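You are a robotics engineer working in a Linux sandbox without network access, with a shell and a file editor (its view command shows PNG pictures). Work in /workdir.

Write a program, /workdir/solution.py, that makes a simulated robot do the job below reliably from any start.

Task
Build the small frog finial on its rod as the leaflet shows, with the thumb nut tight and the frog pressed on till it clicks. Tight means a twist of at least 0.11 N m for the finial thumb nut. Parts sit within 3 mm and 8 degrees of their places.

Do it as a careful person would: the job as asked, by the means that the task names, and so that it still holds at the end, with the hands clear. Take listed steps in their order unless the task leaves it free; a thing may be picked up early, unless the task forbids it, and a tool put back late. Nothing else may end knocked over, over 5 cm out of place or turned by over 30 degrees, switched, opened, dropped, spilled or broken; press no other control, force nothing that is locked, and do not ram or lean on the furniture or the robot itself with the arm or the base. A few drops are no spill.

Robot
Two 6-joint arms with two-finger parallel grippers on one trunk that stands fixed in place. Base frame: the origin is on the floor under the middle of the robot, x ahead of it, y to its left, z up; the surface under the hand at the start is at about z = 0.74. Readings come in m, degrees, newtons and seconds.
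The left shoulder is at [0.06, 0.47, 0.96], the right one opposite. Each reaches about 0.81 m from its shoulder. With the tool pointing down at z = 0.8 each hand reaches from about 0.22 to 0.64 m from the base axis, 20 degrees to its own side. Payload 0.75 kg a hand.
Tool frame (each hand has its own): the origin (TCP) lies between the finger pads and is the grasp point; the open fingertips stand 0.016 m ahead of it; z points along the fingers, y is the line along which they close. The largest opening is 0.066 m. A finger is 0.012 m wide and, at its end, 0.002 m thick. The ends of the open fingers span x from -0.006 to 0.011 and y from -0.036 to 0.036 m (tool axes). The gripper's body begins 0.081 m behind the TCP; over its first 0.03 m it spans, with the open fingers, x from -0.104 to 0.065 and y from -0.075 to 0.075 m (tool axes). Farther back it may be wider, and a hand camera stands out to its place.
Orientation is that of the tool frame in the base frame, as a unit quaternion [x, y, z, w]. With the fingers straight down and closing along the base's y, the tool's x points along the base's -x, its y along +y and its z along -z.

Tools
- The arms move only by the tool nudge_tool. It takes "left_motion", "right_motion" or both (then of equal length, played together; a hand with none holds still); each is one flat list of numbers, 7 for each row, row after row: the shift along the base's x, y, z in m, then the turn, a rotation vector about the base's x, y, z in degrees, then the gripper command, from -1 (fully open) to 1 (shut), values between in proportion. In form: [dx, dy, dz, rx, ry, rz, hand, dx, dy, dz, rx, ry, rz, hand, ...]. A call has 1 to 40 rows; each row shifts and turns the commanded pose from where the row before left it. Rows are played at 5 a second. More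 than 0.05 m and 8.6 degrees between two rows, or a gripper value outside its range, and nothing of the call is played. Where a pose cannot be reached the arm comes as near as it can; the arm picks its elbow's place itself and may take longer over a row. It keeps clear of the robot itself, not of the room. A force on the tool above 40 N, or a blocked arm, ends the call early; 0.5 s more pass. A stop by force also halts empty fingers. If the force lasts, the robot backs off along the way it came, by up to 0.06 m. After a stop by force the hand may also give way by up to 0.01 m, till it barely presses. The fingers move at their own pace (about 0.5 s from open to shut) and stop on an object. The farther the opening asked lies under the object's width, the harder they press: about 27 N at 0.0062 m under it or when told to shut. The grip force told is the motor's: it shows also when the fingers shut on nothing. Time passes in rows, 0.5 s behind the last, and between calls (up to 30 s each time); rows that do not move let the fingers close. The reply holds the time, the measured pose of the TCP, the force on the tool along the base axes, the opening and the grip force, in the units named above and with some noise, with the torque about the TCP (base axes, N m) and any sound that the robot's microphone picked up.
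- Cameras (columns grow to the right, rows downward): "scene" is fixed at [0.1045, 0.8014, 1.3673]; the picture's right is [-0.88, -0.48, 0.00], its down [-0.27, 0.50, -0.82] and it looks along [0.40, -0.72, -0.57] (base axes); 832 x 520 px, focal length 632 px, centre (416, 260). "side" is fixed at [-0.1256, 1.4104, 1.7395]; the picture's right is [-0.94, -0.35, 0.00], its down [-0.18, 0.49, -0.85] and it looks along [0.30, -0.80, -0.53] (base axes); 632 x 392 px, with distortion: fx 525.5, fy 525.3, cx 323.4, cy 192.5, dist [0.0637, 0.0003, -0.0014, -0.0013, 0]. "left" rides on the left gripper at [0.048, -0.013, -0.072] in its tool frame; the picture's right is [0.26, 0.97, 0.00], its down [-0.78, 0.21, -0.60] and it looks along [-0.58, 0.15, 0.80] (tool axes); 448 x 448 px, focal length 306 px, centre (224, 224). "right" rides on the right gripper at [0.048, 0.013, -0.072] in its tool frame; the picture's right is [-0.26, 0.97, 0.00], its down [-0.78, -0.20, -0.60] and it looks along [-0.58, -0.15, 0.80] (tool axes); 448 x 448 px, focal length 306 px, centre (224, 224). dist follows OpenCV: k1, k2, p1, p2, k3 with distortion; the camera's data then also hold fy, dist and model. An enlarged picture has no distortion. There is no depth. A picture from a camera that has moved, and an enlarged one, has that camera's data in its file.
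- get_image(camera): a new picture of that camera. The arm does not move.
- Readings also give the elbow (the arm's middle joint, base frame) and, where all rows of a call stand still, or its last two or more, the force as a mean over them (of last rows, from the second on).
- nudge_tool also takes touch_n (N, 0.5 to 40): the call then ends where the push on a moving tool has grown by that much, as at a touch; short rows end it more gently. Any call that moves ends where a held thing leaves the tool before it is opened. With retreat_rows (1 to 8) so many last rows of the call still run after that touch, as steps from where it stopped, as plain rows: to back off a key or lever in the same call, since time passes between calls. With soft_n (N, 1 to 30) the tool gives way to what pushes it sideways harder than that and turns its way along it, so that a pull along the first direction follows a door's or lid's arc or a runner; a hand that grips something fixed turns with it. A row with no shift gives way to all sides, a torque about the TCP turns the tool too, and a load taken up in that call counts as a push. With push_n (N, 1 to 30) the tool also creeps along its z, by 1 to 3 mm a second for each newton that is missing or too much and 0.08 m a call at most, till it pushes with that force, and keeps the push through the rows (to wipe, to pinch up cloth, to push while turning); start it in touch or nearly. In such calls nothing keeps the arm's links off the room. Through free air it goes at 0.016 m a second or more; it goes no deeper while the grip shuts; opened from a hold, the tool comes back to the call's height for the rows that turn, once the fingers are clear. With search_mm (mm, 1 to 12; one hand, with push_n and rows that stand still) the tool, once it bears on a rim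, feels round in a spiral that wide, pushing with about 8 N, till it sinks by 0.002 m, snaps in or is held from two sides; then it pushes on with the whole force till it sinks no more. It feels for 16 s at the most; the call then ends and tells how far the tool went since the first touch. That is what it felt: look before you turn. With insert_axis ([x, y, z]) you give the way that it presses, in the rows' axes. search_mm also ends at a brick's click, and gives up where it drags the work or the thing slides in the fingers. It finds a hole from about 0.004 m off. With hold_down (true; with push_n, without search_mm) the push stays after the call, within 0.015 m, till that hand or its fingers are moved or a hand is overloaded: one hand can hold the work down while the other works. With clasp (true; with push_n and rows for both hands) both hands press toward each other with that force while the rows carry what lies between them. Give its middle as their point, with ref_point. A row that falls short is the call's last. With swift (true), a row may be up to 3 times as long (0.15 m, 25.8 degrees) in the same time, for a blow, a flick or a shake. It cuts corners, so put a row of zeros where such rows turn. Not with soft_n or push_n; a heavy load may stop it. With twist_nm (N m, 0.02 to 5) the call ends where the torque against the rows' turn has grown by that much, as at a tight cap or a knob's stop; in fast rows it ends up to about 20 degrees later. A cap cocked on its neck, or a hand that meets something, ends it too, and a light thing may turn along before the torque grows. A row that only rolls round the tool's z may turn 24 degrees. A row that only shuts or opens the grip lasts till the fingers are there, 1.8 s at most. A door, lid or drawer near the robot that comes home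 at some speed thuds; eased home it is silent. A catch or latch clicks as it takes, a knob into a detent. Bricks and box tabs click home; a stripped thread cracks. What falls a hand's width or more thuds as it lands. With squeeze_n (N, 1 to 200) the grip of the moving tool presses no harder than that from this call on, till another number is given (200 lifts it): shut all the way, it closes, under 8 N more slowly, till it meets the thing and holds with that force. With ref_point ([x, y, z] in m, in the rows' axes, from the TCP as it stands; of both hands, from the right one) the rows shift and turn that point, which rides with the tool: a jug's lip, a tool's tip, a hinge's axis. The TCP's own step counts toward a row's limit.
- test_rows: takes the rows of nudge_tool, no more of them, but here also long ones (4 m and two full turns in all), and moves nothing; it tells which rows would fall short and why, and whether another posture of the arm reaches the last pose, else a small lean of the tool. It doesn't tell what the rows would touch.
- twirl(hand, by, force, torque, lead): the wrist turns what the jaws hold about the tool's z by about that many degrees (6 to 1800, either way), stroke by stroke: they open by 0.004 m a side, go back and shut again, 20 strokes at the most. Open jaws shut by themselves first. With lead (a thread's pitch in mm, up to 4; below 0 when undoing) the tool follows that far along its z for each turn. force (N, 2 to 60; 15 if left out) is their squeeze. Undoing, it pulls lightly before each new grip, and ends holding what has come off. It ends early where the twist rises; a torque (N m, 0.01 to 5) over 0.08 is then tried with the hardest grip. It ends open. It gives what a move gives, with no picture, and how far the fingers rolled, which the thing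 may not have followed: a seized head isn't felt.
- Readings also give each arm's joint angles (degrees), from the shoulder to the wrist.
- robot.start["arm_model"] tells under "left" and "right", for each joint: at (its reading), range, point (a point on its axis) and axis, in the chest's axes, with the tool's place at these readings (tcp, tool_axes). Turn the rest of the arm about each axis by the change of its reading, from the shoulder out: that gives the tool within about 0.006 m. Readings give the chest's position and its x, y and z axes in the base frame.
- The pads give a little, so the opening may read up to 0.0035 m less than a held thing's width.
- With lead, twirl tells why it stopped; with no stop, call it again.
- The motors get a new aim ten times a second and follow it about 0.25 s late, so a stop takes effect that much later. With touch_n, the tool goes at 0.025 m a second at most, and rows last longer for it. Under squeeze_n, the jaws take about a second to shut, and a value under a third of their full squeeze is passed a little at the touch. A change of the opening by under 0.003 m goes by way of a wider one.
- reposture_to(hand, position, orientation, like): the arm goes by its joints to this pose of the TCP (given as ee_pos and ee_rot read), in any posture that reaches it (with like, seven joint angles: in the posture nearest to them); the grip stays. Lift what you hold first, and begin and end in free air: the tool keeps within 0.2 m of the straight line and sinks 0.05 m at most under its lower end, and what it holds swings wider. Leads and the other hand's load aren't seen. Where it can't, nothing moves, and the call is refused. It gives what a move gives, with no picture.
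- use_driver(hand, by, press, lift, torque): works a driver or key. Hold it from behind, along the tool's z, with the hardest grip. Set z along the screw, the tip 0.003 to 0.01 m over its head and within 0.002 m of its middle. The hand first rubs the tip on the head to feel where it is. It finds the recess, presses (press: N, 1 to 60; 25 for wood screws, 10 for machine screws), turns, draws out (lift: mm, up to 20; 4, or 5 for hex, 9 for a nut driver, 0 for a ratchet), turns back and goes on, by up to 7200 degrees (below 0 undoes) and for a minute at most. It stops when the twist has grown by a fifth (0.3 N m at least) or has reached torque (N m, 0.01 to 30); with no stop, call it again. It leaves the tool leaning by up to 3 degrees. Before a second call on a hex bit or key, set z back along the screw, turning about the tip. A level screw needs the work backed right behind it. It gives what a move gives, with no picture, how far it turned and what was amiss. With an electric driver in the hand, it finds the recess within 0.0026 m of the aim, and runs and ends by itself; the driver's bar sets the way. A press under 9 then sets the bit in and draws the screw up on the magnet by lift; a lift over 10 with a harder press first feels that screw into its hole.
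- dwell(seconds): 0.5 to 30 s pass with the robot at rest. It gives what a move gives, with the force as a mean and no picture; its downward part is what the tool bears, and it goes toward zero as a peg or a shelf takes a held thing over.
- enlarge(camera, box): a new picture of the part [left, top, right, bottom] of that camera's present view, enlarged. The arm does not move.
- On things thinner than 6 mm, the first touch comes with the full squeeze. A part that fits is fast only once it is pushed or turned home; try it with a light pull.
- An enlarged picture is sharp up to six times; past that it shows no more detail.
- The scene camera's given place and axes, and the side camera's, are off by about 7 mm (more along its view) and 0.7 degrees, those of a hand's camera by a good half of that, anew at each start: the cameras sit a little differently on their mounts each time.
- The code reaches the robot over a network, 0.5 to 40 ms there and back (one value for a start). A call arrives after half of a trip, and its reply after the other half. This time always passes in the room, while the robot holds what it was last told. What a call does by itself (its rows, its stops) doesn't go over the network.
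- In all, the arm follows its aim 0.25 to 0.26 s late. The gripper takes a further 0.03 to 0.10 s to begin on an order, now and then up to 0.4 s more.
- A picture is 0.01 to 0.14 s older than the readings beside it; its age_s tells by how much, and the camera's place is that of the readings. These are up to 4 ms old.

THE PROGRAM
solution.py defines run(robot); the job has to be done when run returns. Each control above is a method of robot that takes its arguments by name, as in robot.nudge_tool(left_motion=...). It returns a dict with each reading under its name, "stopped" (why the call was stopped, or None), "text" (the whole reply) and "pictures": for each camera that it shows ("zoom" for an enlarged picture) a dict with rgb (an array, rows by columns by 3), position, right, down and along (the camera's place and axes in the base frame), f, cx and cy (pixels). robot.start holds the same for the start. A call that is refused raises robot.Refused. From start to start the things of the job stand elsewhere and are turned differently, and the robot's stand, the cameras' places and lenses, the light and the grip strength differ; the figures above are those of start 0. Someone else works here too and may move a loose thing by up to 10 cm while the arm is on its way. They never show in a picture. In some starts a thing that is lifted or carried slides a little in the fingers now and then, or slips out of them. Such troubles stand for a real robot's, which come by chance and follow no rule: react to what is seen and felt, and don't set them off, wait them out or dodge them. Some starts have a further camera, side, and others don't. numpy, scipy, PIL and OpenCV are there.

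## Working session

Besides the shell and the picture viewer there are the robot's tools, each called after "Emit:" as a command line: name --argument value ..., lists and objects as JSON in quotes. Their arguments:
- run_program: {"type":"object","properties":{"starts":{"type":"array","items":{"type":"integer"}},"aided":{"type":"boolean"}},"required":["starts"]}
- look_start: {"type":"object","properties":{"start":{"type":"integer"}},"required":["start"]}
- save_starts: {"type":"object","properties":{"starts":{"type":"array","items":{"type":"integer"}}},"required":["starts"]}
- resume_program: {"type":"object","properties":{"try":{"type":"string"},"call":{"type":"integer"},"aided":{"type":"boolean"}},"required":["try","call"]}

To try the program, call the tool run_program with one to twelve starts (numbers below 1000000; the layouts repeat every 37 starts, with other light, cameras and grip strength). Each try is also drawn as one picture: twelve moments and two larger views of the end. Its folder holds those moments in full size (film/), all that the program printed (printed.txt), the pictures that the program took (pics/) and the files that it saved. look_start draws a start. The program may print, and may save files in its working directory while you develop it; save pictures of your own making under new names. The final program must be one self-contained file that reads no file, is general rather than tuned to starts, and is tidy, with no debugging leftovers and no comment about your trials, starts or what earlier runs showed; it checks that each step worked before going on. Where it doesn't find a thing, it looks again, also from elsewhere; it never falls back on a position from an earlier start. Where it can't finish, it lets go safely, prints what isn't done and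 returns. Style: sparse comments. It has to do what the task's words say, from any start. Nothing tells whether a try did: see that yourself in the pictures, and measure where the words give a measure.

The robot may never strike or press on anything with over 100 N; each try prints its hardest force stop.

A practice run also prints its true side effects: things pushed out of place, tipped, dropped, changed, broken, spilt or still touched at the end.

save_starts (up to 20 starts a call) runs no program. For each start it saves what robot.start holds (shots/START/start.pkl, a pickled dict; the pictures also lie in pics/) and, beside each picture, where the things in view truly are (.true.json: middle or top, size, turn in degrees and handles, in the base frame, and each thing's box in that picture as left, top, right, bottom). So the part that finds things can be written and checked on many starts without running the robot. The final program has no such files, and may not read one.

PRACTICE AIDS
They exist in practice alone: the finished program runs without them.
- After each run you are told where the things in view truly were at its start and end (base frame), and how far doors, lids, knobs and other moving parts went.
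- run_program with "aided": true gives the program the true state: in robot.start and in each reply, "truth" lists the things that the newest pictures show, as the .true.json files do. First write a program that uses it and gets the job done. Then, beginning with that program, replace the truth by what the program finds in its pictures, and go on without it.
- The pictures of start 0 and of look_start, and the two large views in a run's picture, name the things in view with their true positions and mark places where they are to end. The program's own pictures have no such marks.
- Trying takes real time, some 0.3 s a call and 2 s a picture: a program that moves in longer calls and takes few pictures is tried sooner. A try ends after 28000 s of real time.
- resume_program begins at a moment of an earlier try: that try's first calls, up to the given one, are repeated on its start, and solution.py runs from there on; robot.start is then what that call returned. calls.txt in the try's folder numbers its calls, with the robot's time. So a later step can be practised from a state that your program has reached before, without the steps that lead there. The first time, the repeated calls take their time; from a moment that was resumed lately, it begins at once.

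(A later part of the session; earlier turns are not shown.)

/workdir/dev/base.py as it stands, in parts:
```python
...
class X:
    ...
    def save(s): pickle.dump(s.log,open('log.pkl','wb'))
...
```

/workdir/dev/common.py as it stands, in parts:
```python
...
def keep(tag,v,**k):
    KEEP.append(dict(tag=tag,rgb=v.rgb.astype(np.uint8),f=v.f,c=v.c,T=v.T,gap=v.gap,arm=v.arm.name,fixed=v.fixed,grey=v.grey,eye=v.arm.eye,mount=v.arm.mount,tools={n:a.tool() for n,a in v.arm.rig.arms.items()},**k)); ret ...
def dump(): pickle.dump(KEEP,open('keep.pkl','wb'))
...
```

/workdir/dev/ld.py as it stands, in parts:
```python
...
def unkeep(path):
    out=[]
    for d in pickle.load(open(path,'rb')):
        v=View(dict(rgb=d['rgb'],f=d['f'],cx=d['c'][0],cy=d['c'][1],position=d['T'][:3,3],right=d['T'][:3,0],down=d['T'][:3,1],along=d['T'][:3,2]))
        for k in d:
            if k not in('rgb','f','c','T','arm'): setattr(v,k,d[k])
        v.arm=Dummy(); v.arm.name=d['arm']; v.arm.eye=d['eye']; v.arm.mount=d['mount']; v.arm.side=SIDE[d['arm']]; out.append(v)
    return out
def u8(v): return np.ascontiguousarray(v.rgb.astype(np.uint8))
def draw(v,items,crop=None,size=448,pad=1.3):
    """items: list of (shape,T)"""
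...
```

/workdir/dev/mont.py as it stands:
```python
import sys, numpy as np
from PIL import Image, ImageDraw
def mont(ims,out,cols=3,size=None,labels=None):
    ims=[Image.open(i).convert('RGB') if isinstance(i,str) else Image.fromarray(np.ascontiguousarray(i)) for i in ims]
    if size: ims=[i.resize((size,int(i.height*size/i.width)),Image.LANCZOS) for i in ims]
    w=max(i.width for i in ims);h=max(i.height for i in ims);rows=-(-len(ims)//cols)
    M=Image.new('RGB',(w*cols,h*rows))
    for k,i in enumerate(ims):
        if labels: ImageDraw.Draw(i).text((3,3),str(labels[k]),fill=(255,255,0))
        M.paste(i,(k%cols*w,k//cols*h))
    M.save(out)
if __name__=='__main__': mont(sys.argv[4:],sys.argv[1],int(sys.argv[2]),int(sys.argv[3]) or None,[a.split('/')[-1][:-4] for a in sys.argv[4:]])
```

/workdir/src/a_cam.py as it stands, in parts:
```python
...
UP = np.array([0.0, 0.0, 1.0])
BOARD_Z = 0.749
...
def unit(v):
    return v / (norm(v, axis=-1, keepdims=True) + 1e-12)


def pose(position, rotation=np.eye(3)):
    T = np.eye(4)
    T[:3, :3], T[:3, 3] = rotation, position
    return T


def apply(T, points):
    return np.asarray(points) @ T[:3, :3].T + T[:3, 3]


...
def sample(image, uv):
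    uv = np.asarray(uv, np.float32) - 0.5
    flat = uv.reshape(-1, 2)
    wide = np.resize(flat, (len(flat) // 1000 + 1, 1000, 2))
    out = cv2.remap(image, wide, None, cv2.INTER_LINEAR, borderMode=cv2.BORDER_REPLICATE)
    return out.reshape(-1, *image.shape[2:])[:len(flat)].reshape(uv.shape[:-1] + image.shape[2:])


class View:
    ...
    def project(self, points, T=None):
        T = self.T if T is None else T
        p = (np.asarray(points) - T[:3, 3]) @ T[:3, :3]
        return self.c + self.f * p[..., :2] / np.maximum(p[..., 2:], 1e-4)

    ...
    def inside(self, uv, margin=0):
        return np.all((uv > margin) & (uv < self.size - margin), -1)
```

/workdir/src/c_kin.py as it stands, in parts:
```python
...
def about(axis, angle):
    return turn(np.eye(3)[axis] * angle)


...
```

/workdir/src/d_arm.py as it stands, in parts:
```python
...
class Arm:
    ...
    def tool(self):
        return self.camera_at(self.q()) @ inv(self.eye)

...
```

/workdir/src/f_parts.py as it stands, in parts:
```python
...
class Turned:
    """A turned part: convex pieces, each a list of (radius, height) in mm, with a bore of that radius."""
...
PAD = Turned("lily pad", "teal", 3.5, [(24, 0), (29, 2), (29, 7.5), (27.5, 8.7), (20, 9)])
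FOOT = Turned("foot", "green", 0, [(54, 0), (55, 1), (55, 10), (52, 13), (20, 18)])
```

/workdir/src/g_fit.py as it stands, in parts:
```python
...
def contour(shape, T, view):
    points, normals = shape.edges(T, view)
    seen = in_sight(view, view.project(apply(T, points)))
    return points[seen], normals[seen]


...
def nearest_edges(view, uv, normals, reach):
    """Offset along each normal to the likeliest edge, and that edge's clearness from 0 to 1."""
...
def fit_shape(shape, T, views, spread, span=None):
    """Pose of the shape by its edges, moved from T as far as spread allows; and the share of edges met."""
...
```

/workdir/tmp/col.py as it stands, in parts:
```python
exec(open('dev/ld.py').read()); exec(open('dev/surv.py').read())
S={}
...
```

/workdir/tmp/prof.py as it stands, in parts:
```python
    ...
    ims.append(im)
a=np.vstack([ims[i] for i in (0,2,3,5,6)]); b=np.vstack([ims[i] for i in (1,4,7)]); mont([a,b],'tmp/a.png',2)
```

View /workdir/tmp/b.png

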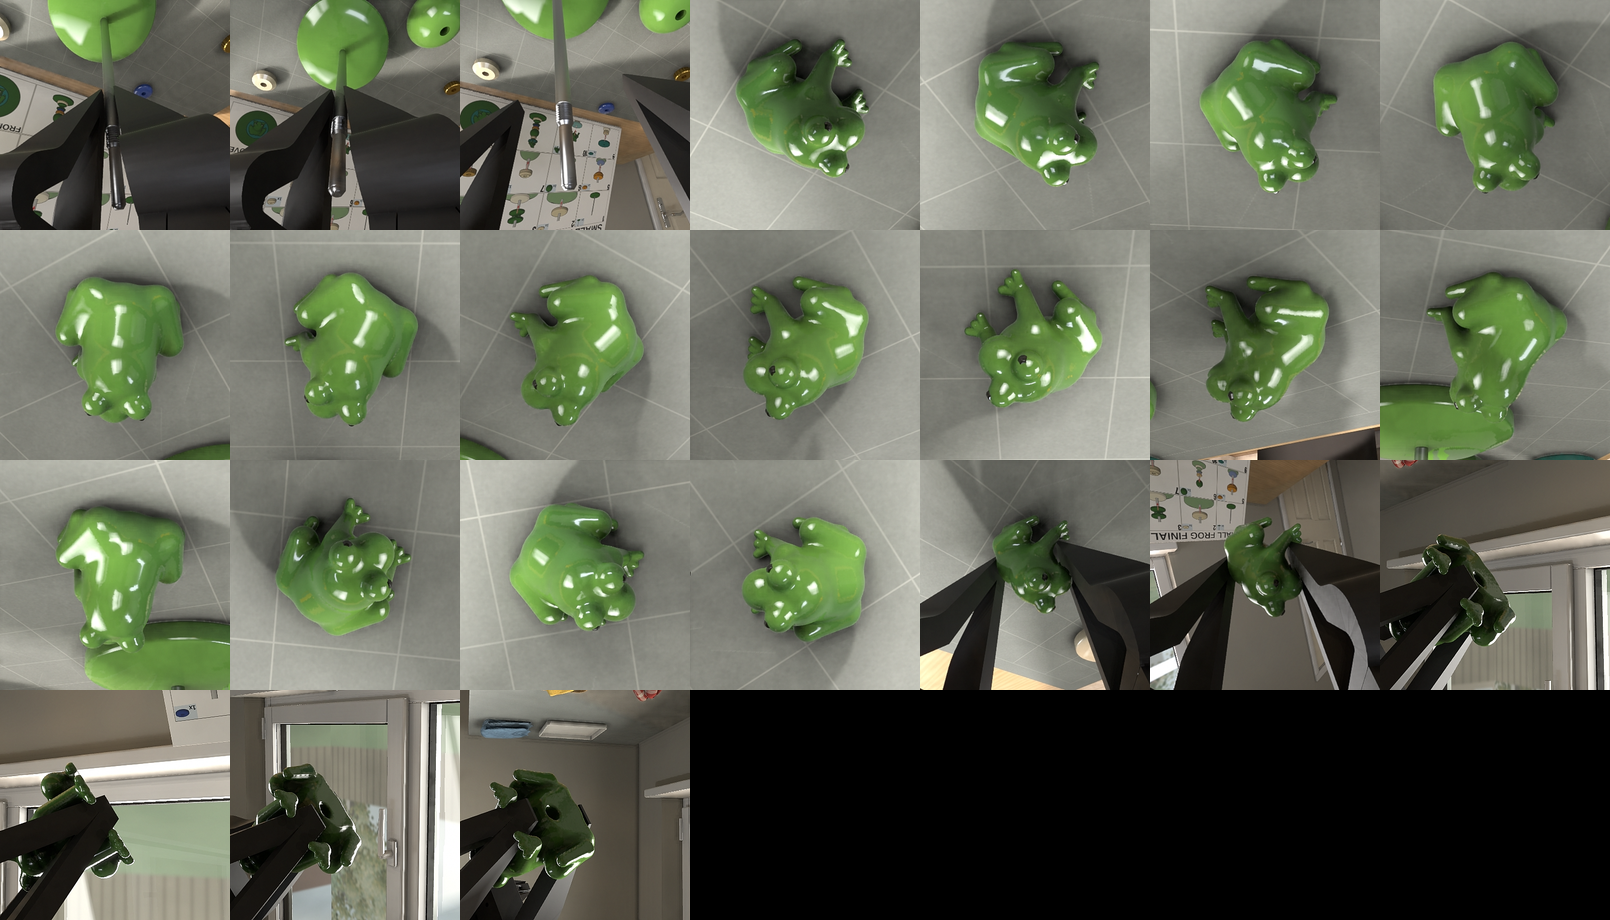

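```bash
cd /workdir
cat > tmp/v.py <<'E'
exec(open('dev/ld.py').read())
K=unkeep('runs/009_start3/keep.pkl')
V=[v for v in K if v.tag in('foot','pin','footz')]
def mk(p): 
    return Turned('foot','green',0,[(p[0]-1,0),(p[0],1),(p[0],p[1]),(p[0]-2,p[1]+2),(p[2],p[3])],[(4,p[3]),(4,p[4]),(3,p[5])],[(3,p[5]),(3,184),(2,185)])
F=mk([55,8,20,14,160,162])
T=pose([*V[0].at[:2],BOARD_Z])
for v in V:
    T1,s=fit_shape(F,T,[v],[.01,.01,0,0,0,0],[.004,.004,0]); print(v.tag,T1[:3,3]*1e3,s)
T,s=fit_shape(F,T,V,[.01,.01,0,0,0,0],[.004,.004,0]); print(T[:3,3]*1e3,s)
# rectified side view through the axis
ims=[]
for tag,z0,z1,w,k in (('pin',140,190,12,18),('footz',-20,50,60,8)):
    v=[v for v in V if v.tag==tag][0]
    d=unit((T[:3,3]-v.T[:3,3])*[1,1,0]); e=np.cross(d,UP)
    zz,xx=np.mgrid[z1:z0:-1/k,-w:w:1/k]
    P=T[:3,3]+xx[...,None]*e/1e3+zz[...,None]*UP/1e3
    im=sample(v.rgb,v.project(P)).astype(np.uint8).copy()
    for z in range(z0,z1,2): cv2.line(im,(0,int((z1-z)*k)),(40 if z%10 else 90,int((z1-z)*k)),(255,0,0),1); 
    for z in range(z0,z1,10): cv2.putText(im,str(z),(50,int((z1-z)*k)-2),0,.5,(255,255,0))
    for x in(-4,-3,3,4): cv2.line(im,(int((x+w)*k),0),(int((x+w)*k),30),(255,0,0),1)
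    ims.append(im)
ims.append(draw(v,[(F,T)],((224,224),224),900))
Image.fromarray(np.hstack([np.pad(i,((0,900-len(i)),(0,0),(0,0))) for i in (ims[0],ims[2])])).save('tmp/a.png')
E
python3 tmp/v.py
```

```text
foot [ 50.88  -0.44 749.  ] 0.748213977955816
foot [ 51.07  -0.69 749.  ] 0.7660714082349169
foot [ 51.05   0.78 749.  ] 0.7257514677706496
foot [ 51.2    1.12 749.  ] 0.7135397555530704
foot [ 52.69   2.33 749.  ] 0.7297486253467999
pin [ 51.3    1.08 749.  ] 0.6787930700254386
foot [ 50.67   0.94 749.  ] 0.6390930329452058
footz [ 50.86   1.07 749.  ] 0.42650506709803776
[ 50.39   0.21 749.  ] 0.5942772243854856Traceback (most recent call last):
  File "/workdir/tmp/v.py", line 23, in <module>
    ims.append(draw(v,[(F,T)],((224,224),224),900))
               ~~~~^^^^^^^^^^^^^^^^^^^^^^^^^^^^^^^
  File "<string>", line 35, in draw
TypeError: unsupported operand type(s) for -: 'tuple' and 'int'
```

View /workdir/tmp/a.png

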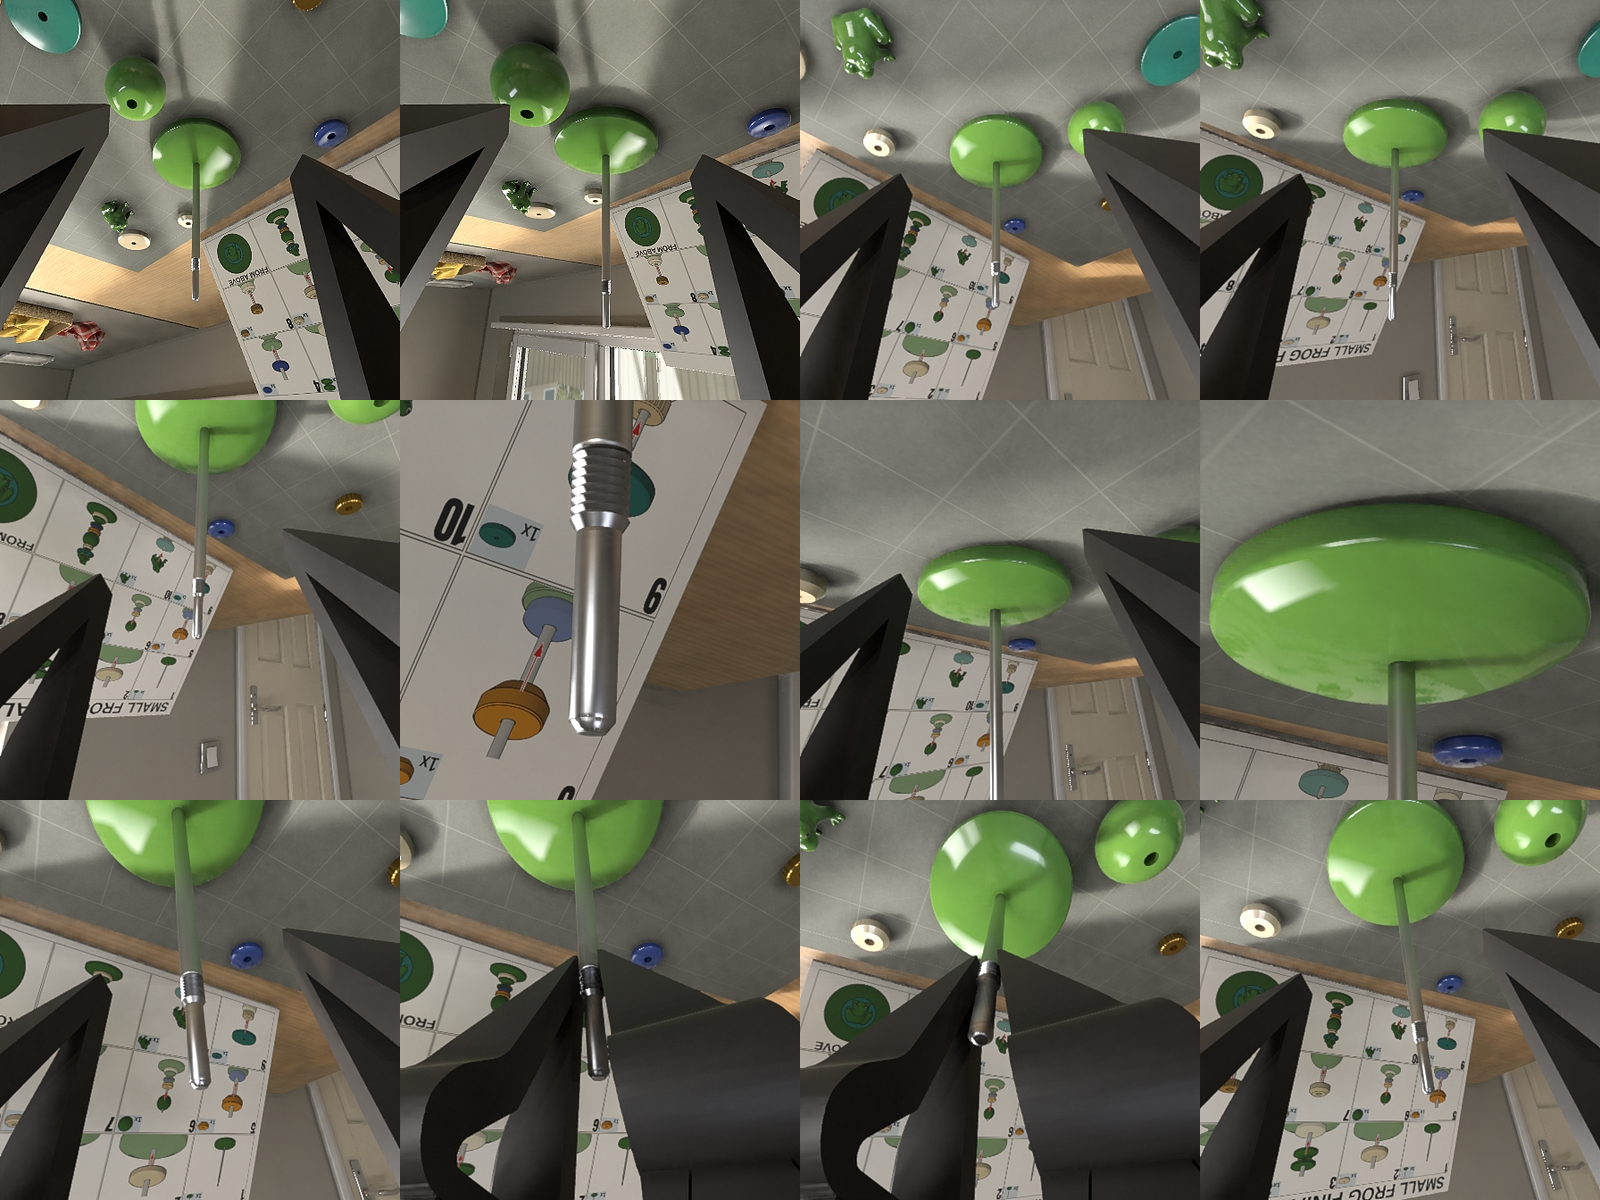

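```bash
cd /workdir; sed -i 's/((224,224),224),900/(np.array([224,224]),224),900/; s/^T,s=fit_shape(F,T,V,/T,s=fit_shape(F,T,V[2:],/' tmp/v.py; python3 tmp/v.py | tail -1
```

```text
[ 51.07   0.85 749.  ] 0.630729766261186
```

View /workdir/tmp/a.png

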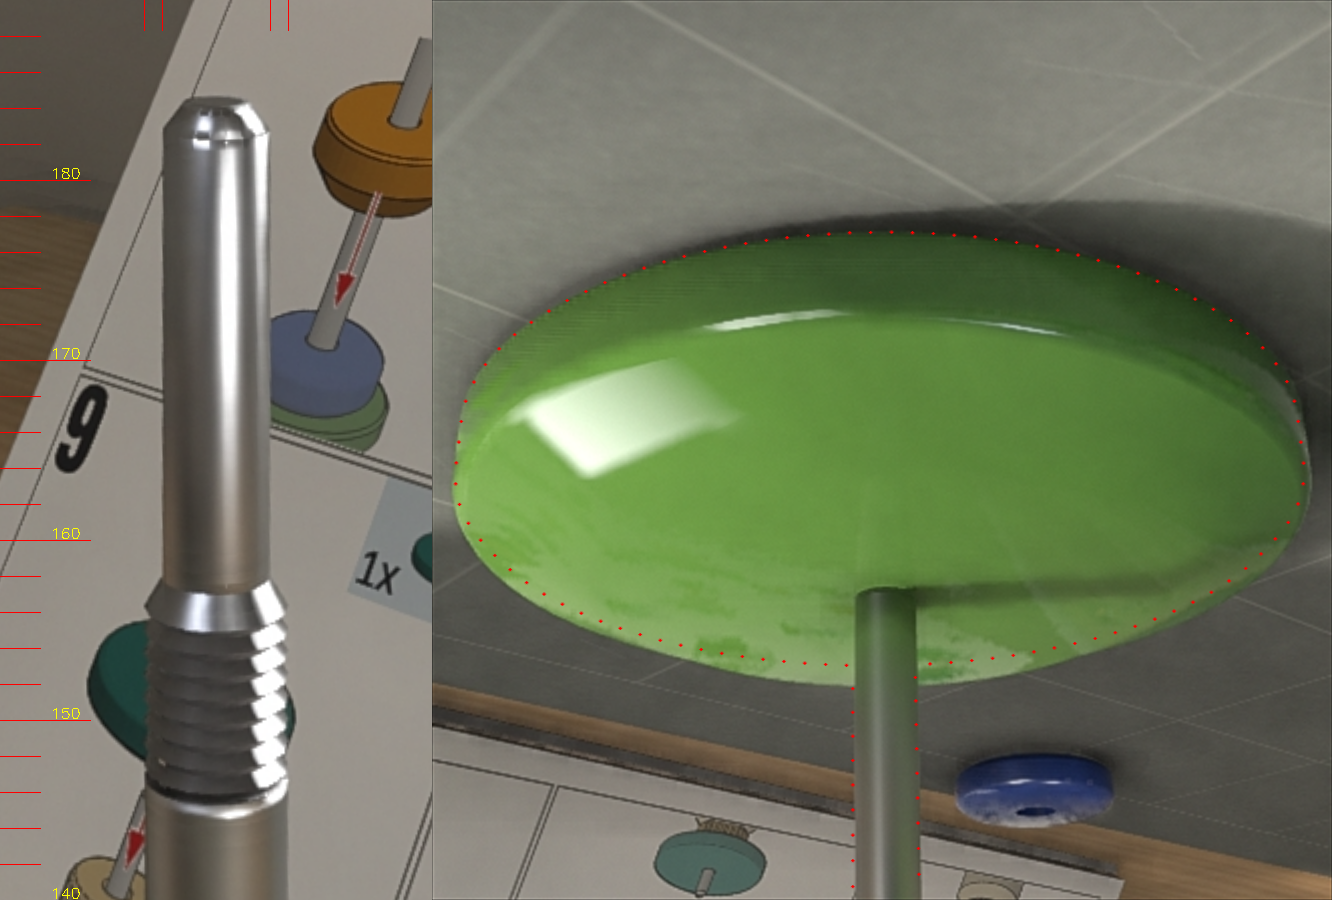

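```bash
cd /workdir; cat > tmp/v.py <<'E'
exec(open('dev/ld.py').read())
from scipy.optimize import minimize
K=unkeep('runs/009_start3/keep.pkl')
V=[v for v in K if v.tag in('foot','footz') and v.arm.name=='right']
V2=[v for v in K if v.tag in('survey','start') and v.fixed]
def mk(p): 
    return Turned('foot','green',0,[(p[0]-p[4],0),(p[0],p[4]),(p[0],p[1]),(p[0]-p[2],p[1]+p[3])],[(4,14),(4,156),(3,158)],[(3,158),(3,182.6),(1.7,184.5)])
T=pose([.051,.001,BOARD_Z])
def cost(p):
    F=mk(p); c=0
    for v in V: c-=fit_shape(F,T,[v],[.003,.003,0,0,0,0])[1]
    return c
for h in (9,10,11,12,13):
    print(h,[round(cost([55,h,a,b,1]),2) for a,b in ((1,1),(2,2),(3,2),(5,3),(8,3),(10,4),(3,3))])
E
python3 tmp/v.py
```

```text
9 [-3.5, -3.52, -3.51, -3.49, -3.47, -3.46, -3.54]
10 [-3.64, -3.78, -3.65, -3.67, -3.64, -3.63, -3.78]
11 [-3.71, -3.64, -3.77, -3.8, -3.75, -3.76, -3.57]
12 [-3.41, -3.3, -3.38, -3.32, -3.44, -3.47, -3.28]
13 [-3.15, -3.15, -3.14, -3.14, -3.19, -3.15, -3.14]
```

```bash
cd /workdir; cat >> tmp/v.py <<'E'
for r in (54.6,55,55.3):
  for e in (0,.5,1,2): print(r,e,[round(cost([r,h,a,b,e]),2) for h,a,b in ((10,2,2),(10,3,2.5),(10.5,2,1.5),(11,4,2),(11,5,3),(11,35,4))])
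F=mk([55,10,3,2.6,1]); ims=[]
for v in V[:1]+V[2:]+V2:
    if not v.inside(v.project(T[:3,3]),20): continue
    T1,s=fit_shape(F,T,[v],[.003,.003,0,0,0,0]); print(v.arm.name,v.tag,T1[:2,3]*1e3,round(s,2)); ims.append(draw(v,[(F,T1)],pad=1.05))
mont(ims[:12],'tmp/a.png',4,400)
E
python3 tmp/v.py | tail -28
```

```text
11 [-3.71, -3.64, -3.77, -3.8, -3.75, -3.76, -3.57]
12 [-3.41, -3.3, -3.38, -3.32, -3.44, -3.47, -3.28]
13 [-3.15, -3.15, -3.14, -3.14, -3.19, -3.15, -3.14]
54.6 0 [-3.65, -3.64, -3.7, -3.79, -3.77, -3.74]
54.6 0.5 [-3.58, -3.58, -3.64, -3.76, -3.79, -3.7]
54.6 1 [-3.51, -3.51, -3.58, -3.71, -3.8, -3.65]
54.6 2 [-3.35, -3.33, -3.41, -3.59, -3.62, -3.55]
55 0 [-3.78, -3.76, -3.8, -3.69, -3.66, -3.67]
55 0.5 [-3.8, -3.78, -3.85, -3.77, -3.73, -3.74]
55 1 [-3.78, -3.77, -3.83, -3.81, -3.8, -3.75]
55 2 [-3.67, -3.67, -3.63, -3.76, -3.86, -3.72]
55.3 0 [-3.58, -3.58, -3.53, -3.46, -3.41, -3.36]
55.3 0.5 [-3.83, -3.83, -3.77, -3.6, -3.58, -3.6]
55.3 1 [-3.89, -3.87, -3.85, -3.69, -3.64, -3.66]
55.3 2 [-3.81, -3.8, -3.78, -3.74, -3.73, -3.67]
right foot [50.99  0.77] 0.84
right foot [50.73  0.95] 0.79
right footz [50.89  1.03] 0.54
left start [50.64 -0.39] 0.83
right start [51.02 -0.12] 0.79
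left survey [51.04  0.07] 0.82
left survey [51.03 -0.39] 0.87
left survey [50.77  0.01] 0.65
left survey [50.24 -0.65] 0.82
right survey [50.92  0.21] 0.79
right survey [51.04  0.85] 0.77
right survey [50.98  0.18] 0.71
right survey [50.53  1.12] 0.67
```

View /workdir/tmp/a.png

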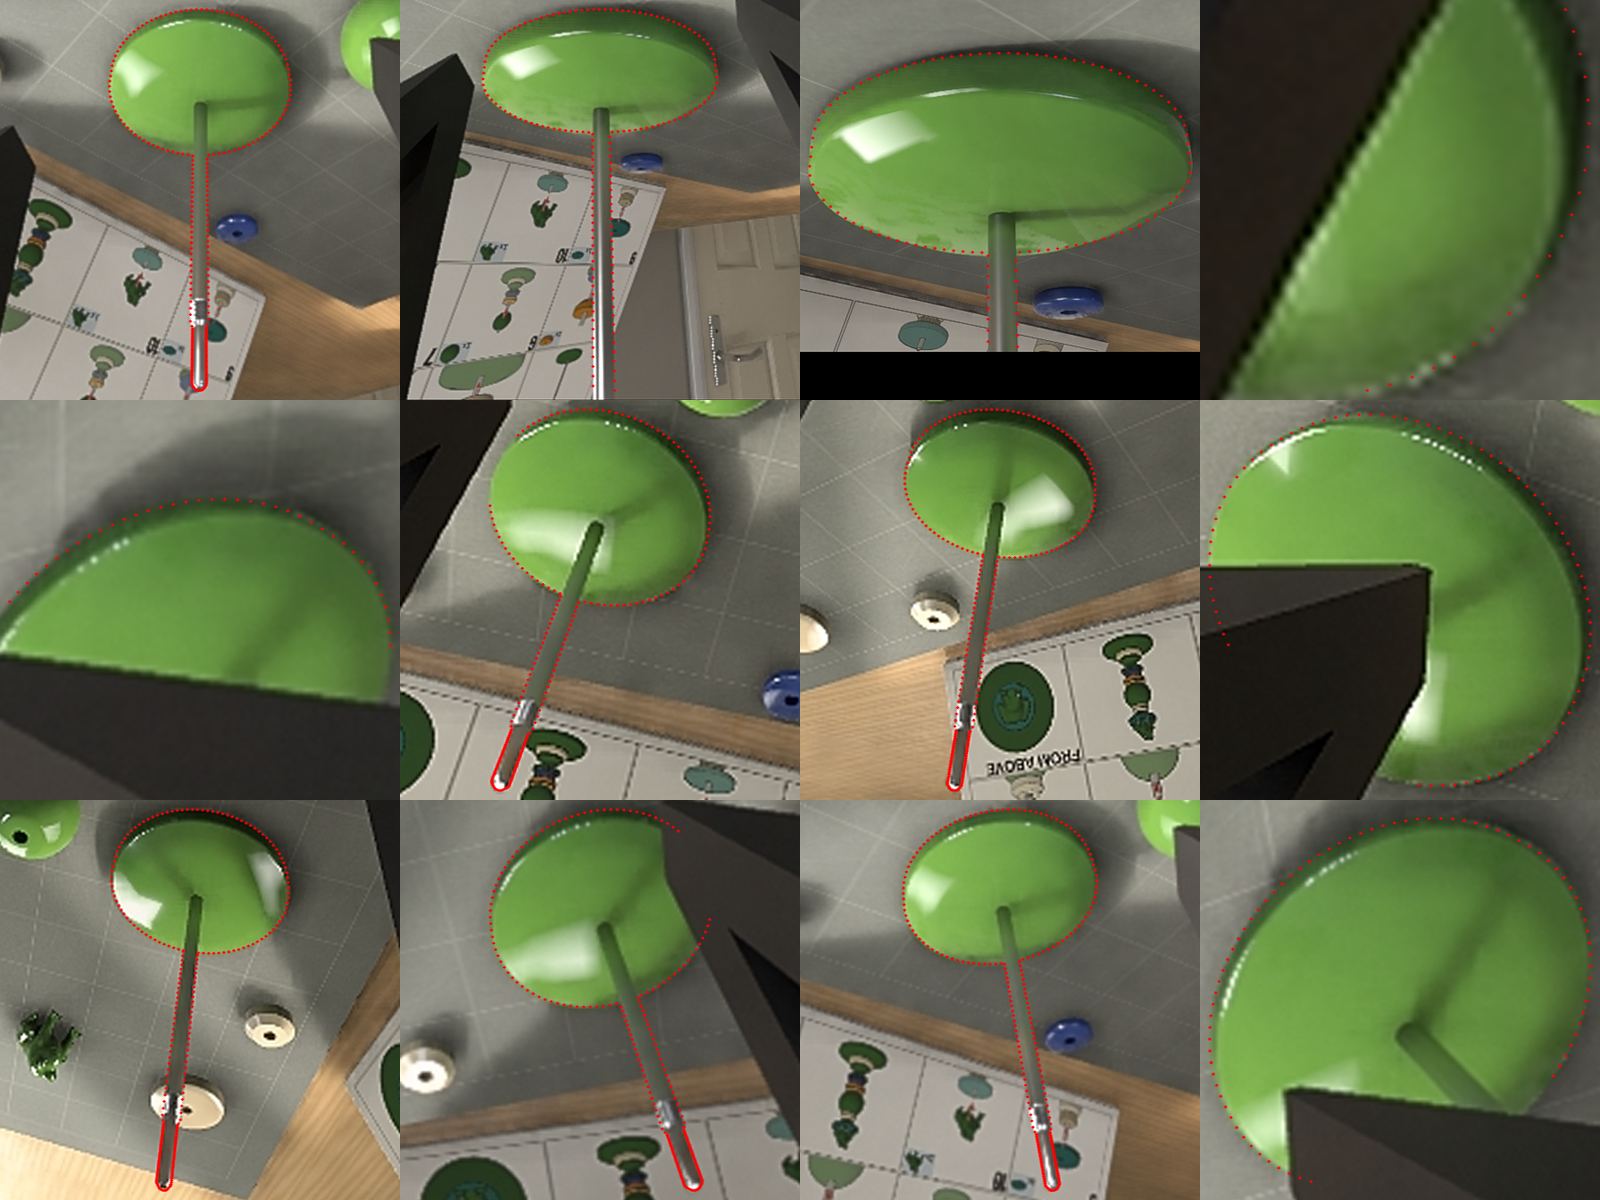

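```bash
cd /workdir; cat > tmp/v.py <<'E'
exec(open('dev/ld.py').read())
from scipy.optimize import minimize
K=unkeep('runs/009_start3/keep.pkl')
T=pose([.0507,.0003,BOARD_Z])
V=[v for v in K if v.tag in('foot','survey','pin','footz') and v.inside(v.project(T[:3,3]+[0,0,.17 if v.tag=='pin' else 0]),20)]
def mk(p): 
    return Turned('foot','green',0,[(p[0]-p[4],0),(p[0],p[4]),(p[0],p[1]),(p[0]-p[2],p[1]+p[3])],[(4,14),(4,156),(3,158)],[(3,158),(3,p[5]-1.9),(1.7,p[5])])
def cost(p):
    F=mk(p); c=0; TT=pose([p[6]/1e3,p[7]/1e3,BOARD_Z])
    for v in V:
        P,n=contour(F,TT,v); o,cl=nearest_edges(v,v.project(apply(TT,P)),n,4 if v.f>400 else 2); c-=np.mean(cl/(1+(o/(1.5 if v.f>400 else .5))**2))
    return c
p=np.array([55,10.5,2,2,1,184.7,50.7,.3])
for it in range(2):
    r=minimize(cost,p,method='Nelder-Mead',options=dict(initial_simplex=np.vstack([p,p+np.eye(8)*.6]),maxfev=500)); p=r.x; print(p,r.fun)
F=mk(p)
for v in V:
    T1,s=fit_shape(F,T,[v],[.003,.003,0,0,0,0]); print(v.arm.name,v.tag,T1[:2,3]*1e3,round(s,2))
E
python3 tmp/v.py | tail -28
```

```text
[ 54.75  10.99   2.05   1.64   1.81 184.62  50.3    0.18] -10.422220723932297
[ 54.74  10.99   2.25   1.73   1.78 184.61  50.3    0.16] -10.45406040280052
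left survey [50.52  0.15] 0.82
left survey [50.39  0.19] 0.87
left survey [50.3   0.18] 0.67
left survey [50.12  0.17] 0.81
right survey [50.39  0.12] 0.8
right survey [50.43  0.29] 0.77
right survey [50.5  -0.03] 0.73
right survey [50.41  0.32] 0.68
left foot [50.39  0.14] 0.88
left foot [50.33  0.11] 0.88
right foot [50.39  0.23] 0.83
right foot [50.37  0.31] 0.79
right pin [51.13  0.91] 0.74
right foot [49.89  0.19] 0.8
right footz [50.12  0.33] 0.56
```

```bash
cd /workdir; python3 - <<'E'
s=open('src/f_parts.py').read()
s=s.replace('''FOOT = Turned("foot", "green", 0, [(54, 0), (55, 1), (55, 10), (52, 13), (20, 18)])''','''FOOT = Turned("foot", "green", 0, [(53, 0), (54.8, 1.8), (54.8, 11), (52.6, 12.7)],
              [(4, 14), (4, 156), (3, 158)], [(3, 158), (3, 182.7), (1.7, 184.6)])''')
open('src/f_parts.py','w').write(s)
E
cat > tmp/frog1.py <<'E'
exec(open('dev/ld.py').read())
from scipy import ndimage as ni
K=unkeep('runs/010_start3/keep.pkl')
V=[v for v in K if v.tag=='frogz']
ims=[];keepv=[]
for i,v in enumerate(V):
    g=cv2.GaussianBlur(v.logs,(0,0),.8); gr=g[...,1]-(g[...,0]+g[...,2])/2
    bg=np.median(gr[:30]); m=gr>bg+.17
    white=(g.mean(2)>np.log(205)); dark=g.mean(2)<np.log(30)
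    m=ni.binary_fill_holes(ni.binary_opening(m|white,iterations=1))
    l,n=ni.label(m); m=l==l[224,224]
    v.mask=m
    im=u8(v); c=cv2.findContours(m.astype(np.uint8),cv2.RETR_EXTERNAL,cv2.CHAIN_APPROX_NONE)[0]; cv2.drawContours(im,c,-1,(255,0,0),1); ims.append(im)
mont(ims,'tmp/a.png',5,330,labels=range(99))
pickle.dump([(v.mask) for v in V],open('tmp/fm.pkl','wb'))
E
python3 tmp/frog1.py
```

```text
(no output)
```

View /workdir/tmp/a.png

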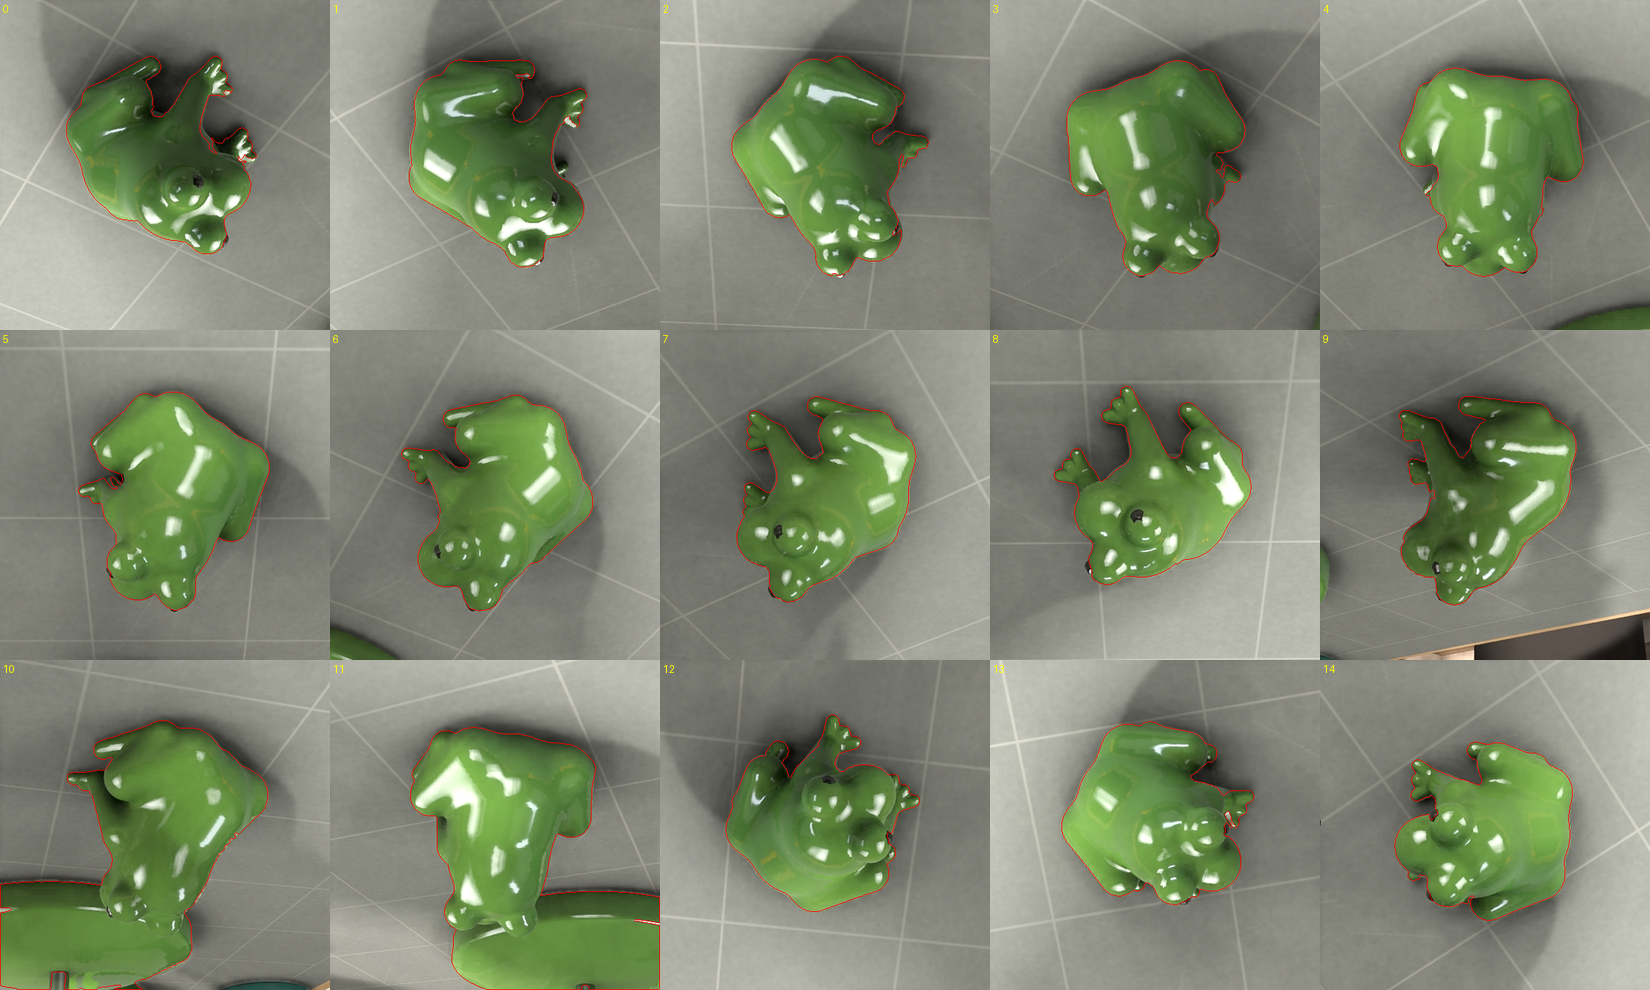

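```bash
cd /workdir; cat > tmp/frog2.py <<'E'
exec(open('dev/ld.py').read())
from scipy import ndimage as ni
K=unkeep('runs/010_start3/keep.pkl')
V=[v for v in K if v.tag=='frogz']; M=pickle.load(open('tmp/fm.pkl','rb'))
c=V[0].at*[1,1,0]+[0,0,BOARD_Z]
yaw=np.radians(143-90-1)
def carve(F,sym):
    g=np.mgrid[-26:26:.5,-26:26.1:.5,0.25:42:.5].transpose(1,2,3,0)/1e3; occ=np.ones(g.shape[:3],bool)
    for v,m in zip(V,M):
        idx=np.nonzero(occ); ok=sample(m.astype(np.float32),v.project(apply(F,g[idx])))>.4; occ[idx]=ok
    if sym: occ&=occ[:,::-1]
    return g,occ
F=pose(c,about(2,yaw)); g,occ=carve(F,0); P=g[occ]
from scipy.optimize import minimize
sm=ni.gaussian_filter(occ.astype(float),1)
def sc(p):
    A=pose([0,p[0]/1e3,0],about(2,np.radians(p[1]))); Q=apply(inv(A),P[::7])*[1,-1,1]; Q=apply(A,Q)
    return -ni.map_coordinates(sm,((Q*1e3-[-26,-26,.25])/.5).T,order=1).mean()
r=minimize(sc,[0,0],method='Nelder-Mead',options=dict(initial_simplex=[[0,0],[1,0],[0,2]])); print(r.x,r.fun)
F=F@pose([0,r.x[0]/1e3,0],about(2,np.radians(r.x[1]))); g,occ=carve(F,1); P=g[occ]*1e3; print(P.min(0),P.max(0))
pickle.dump((F,g,occ),open('tmp/fh.pkl','wb'))
ims=[]
for ax,fl in ((2,1),(1,1),(0,1)):
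    d=(occ*np.arange(1,occ.shape[ax]+1).reshape([-1 if k==ax else 1 for k in range(3)])).max(ax).astype(float)
    sh=np.where(d>0,120+d+25*np.clip(np.gradient(d)[0]+np.gradient(d)[1],-3,3),0)
    im=cv2.resize(np.clip(sh.T[::-1],0,255).astype(np.uint8),None,fx=5,fy=5,interpolation=cv2.INTER_NEAREST); im=np.dstack([im]*3)
    for k in range(-20,21,10):
        cv2.line(im,((k+26)*10,0),((k+26)*10,600),(255,0,0)); cv2.putText(im,str(k),((k+26)*10,12),0,.4,(255,255,0))
        y=len(im)-(k+(26 if ax==2 else 20))*10; cv2.line(im,(0,y),(600,y),(255,0,0)); cv2.putText(im,str(k+(0 if ax==2 else 20)),(0,y),0,.4,(255,255,0))
    ims.append(im)
mont(ims,'tmp/a.png',3)
E
python3 tmp/frog2.py
```

```text
[ 1.25 -0.  ] -0.9383446973160146
[-21.5  -23.     0.25] [20.   23.   41.75]
```

View /workdir/tmp/a.png

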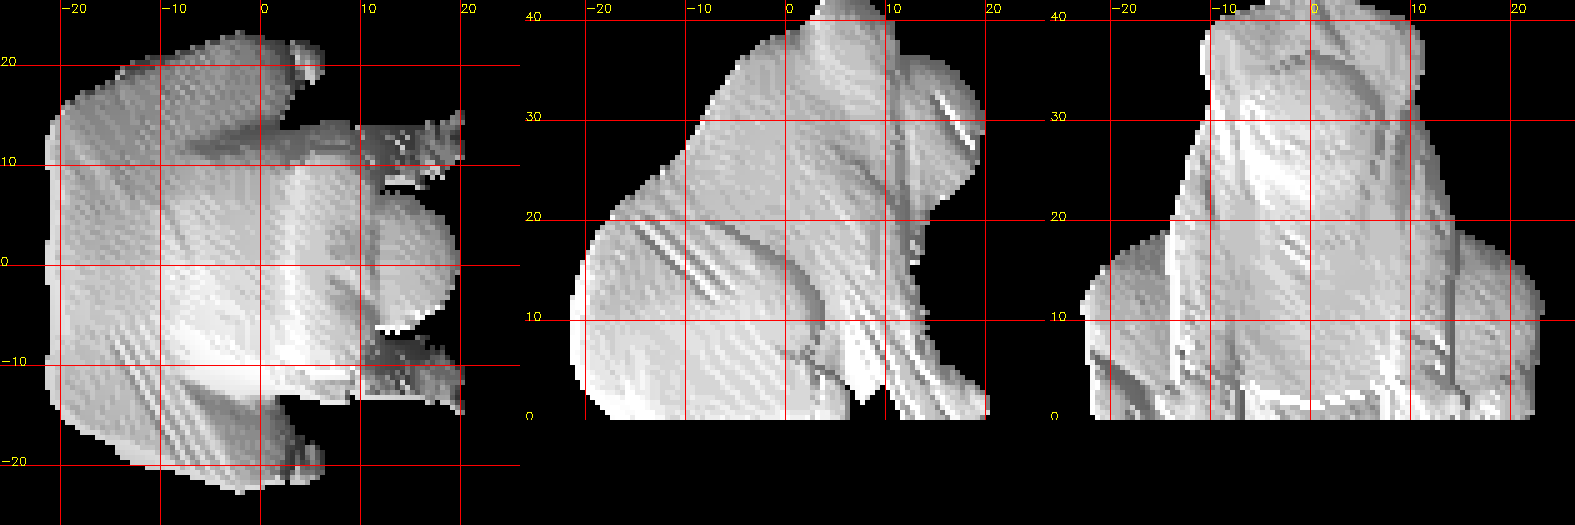

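```bash
cd /workdir; cat > tmp/frog3.py <<'E'
exec(open('dev/ld.py').read())
K=unkeep('runs/010_start3/keep.pkl')
V=[v for v in K if v.tag=='frogz']; M=pickle.load(open('tmp/fm.pkl','rb')); F=pickle.load(open('tmp/fh.pkl','rb'))[0]
C0=np.array([[-10,2,11,11,1,2,21,10.5],[3,1,28,9.5,12,0,29,7],[6.5,5,33,4.3,7,6.5,35,4.3],[-14,10,9,7,-1.5,18,11,5],[-1.5,18.5,10,4,-12,16,3,3.5],[-11,17,2,2.3,4.5,20,1.6,1.6],
 [5,8,19,4.5,12,11,4,2.6],[13,11,2,2,19,14,1.3,1.3],[13,11,2,2,19.5,10.5,1.3,1.3],[13,11,2,2,17,7.5,1.3,1.3],[-14,0,9,7,-14,9,9,7],[4,0,20,8,5,5,20,6],[-8,6,6,6,0,4,7,6]],float)
def spheres(C):
    t=np.linspace(0,1,12)[:,None,None]; S=(C[:,:4]*(1-t)+C[:,4:]*t).reshape(-1,4)/1e3
    return np.vstack([S,S*[1,-1,1,1]])
rays=[]
for i,(v,m) in enumerate(zip(V,M)):
    c=max(cv2.findContours(m.astype(np.uint8),cv2.RETR_EXTERNAL,cv2.CHAIN_APPROX_NONE)[0],key=len)[:,0][::6]+.5
    if i in(10,11): c=c[c[:,1]<280]
    rays.append((apply(inv(F),v.T[:3,3]),unit(v.rays(c))@F[:3,:3]))
def res(p):
    C=p[:C0.size].reshape(-1,8); S=spheres(C); A=pose([0,p[-2]/1e3,0],about(2,np.radians(p[-1]))); P=apply(A,S[:,:3]); out=[]
    for o,d in rays:
        q=P-o; dist=np.sqrt(np.maximum((q*q).sum(1)-(d@q.T)**2,0))-S[:,3]; out.append(dist.min(1)*1e3+.08)
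    return np.r_[np.concatenate(out),(C-C0).ravel()*.15]
r=least_squares(res,np.r_[C0.ravel(),0,0],loss='soft_l1',f_scale=.3,max_nfev=40,diff_step=None)
print(np.percentile(np.abs(r.fun[:-C0.size]),[50,80,95,99]),r.x[-2:]); C=r.x[:C0.size].reshape(-1,8); print(np.round(C,1).tolist())
F=F@pose([0,r.x[-2]/1e3,0],about(2,np.radians(r.x[-1]))); pickle.dump((F,C),open('tmp/fc.pkl','wb'))
E
time python3 tmp/frog3.py
```

```text
[0.1  0.2  0.44 0.98] [0.   0.31]
[[-8.7, -0.5, 10.2, 13.0, 1.6, 0.7, 21.5, 12.2], [2.4, 0.4, 27.5, 10.7, 13.3, -0.2, 29.3, 6.5], [7.3, 5.0, 32.9, 4.4, 6.9, 6.9, 36.0, 4.6], [-15.0, 10.9, 7.0, 6.9, -2.1, 17.7, 10.6, 5.5], [-1.4, 18.3, 9.9, 3.8, -11.6, 16.6, 3.0, 4.0], [-10.7, 17.4, 2.4, 2.8, 4.0, 19.9, 1.6, 2.4], [6.4, 9.6, 19.1, 4.8, 12.2, 10.7, 5.5, 3.0], [10.5, 12.1, 1.4, 0.4, 19.0, 15.0, 1.5, 1.6], [13.3, 10.0, 2.6, 1.1, 18.7, 11.0, 1.4, 1.9], [8.1, 9.2, 2.1, -0.0, 19.2, 6.9, 1.5, 1.4], [-11.0, -0.2, 7.7, 10.0, -13.7, 9.2, 8.0, 7.8], [3.7, 0.4, 17.2, 9.3, 4.5, 6.1, 19.2, 7.7], [-8.0, 5.9, 6.1, 5.9, 1.5, 5.0, 13.4, 7.0]]
real	0m12.609s
user	0m15.512s
sys	0m0.618s
```

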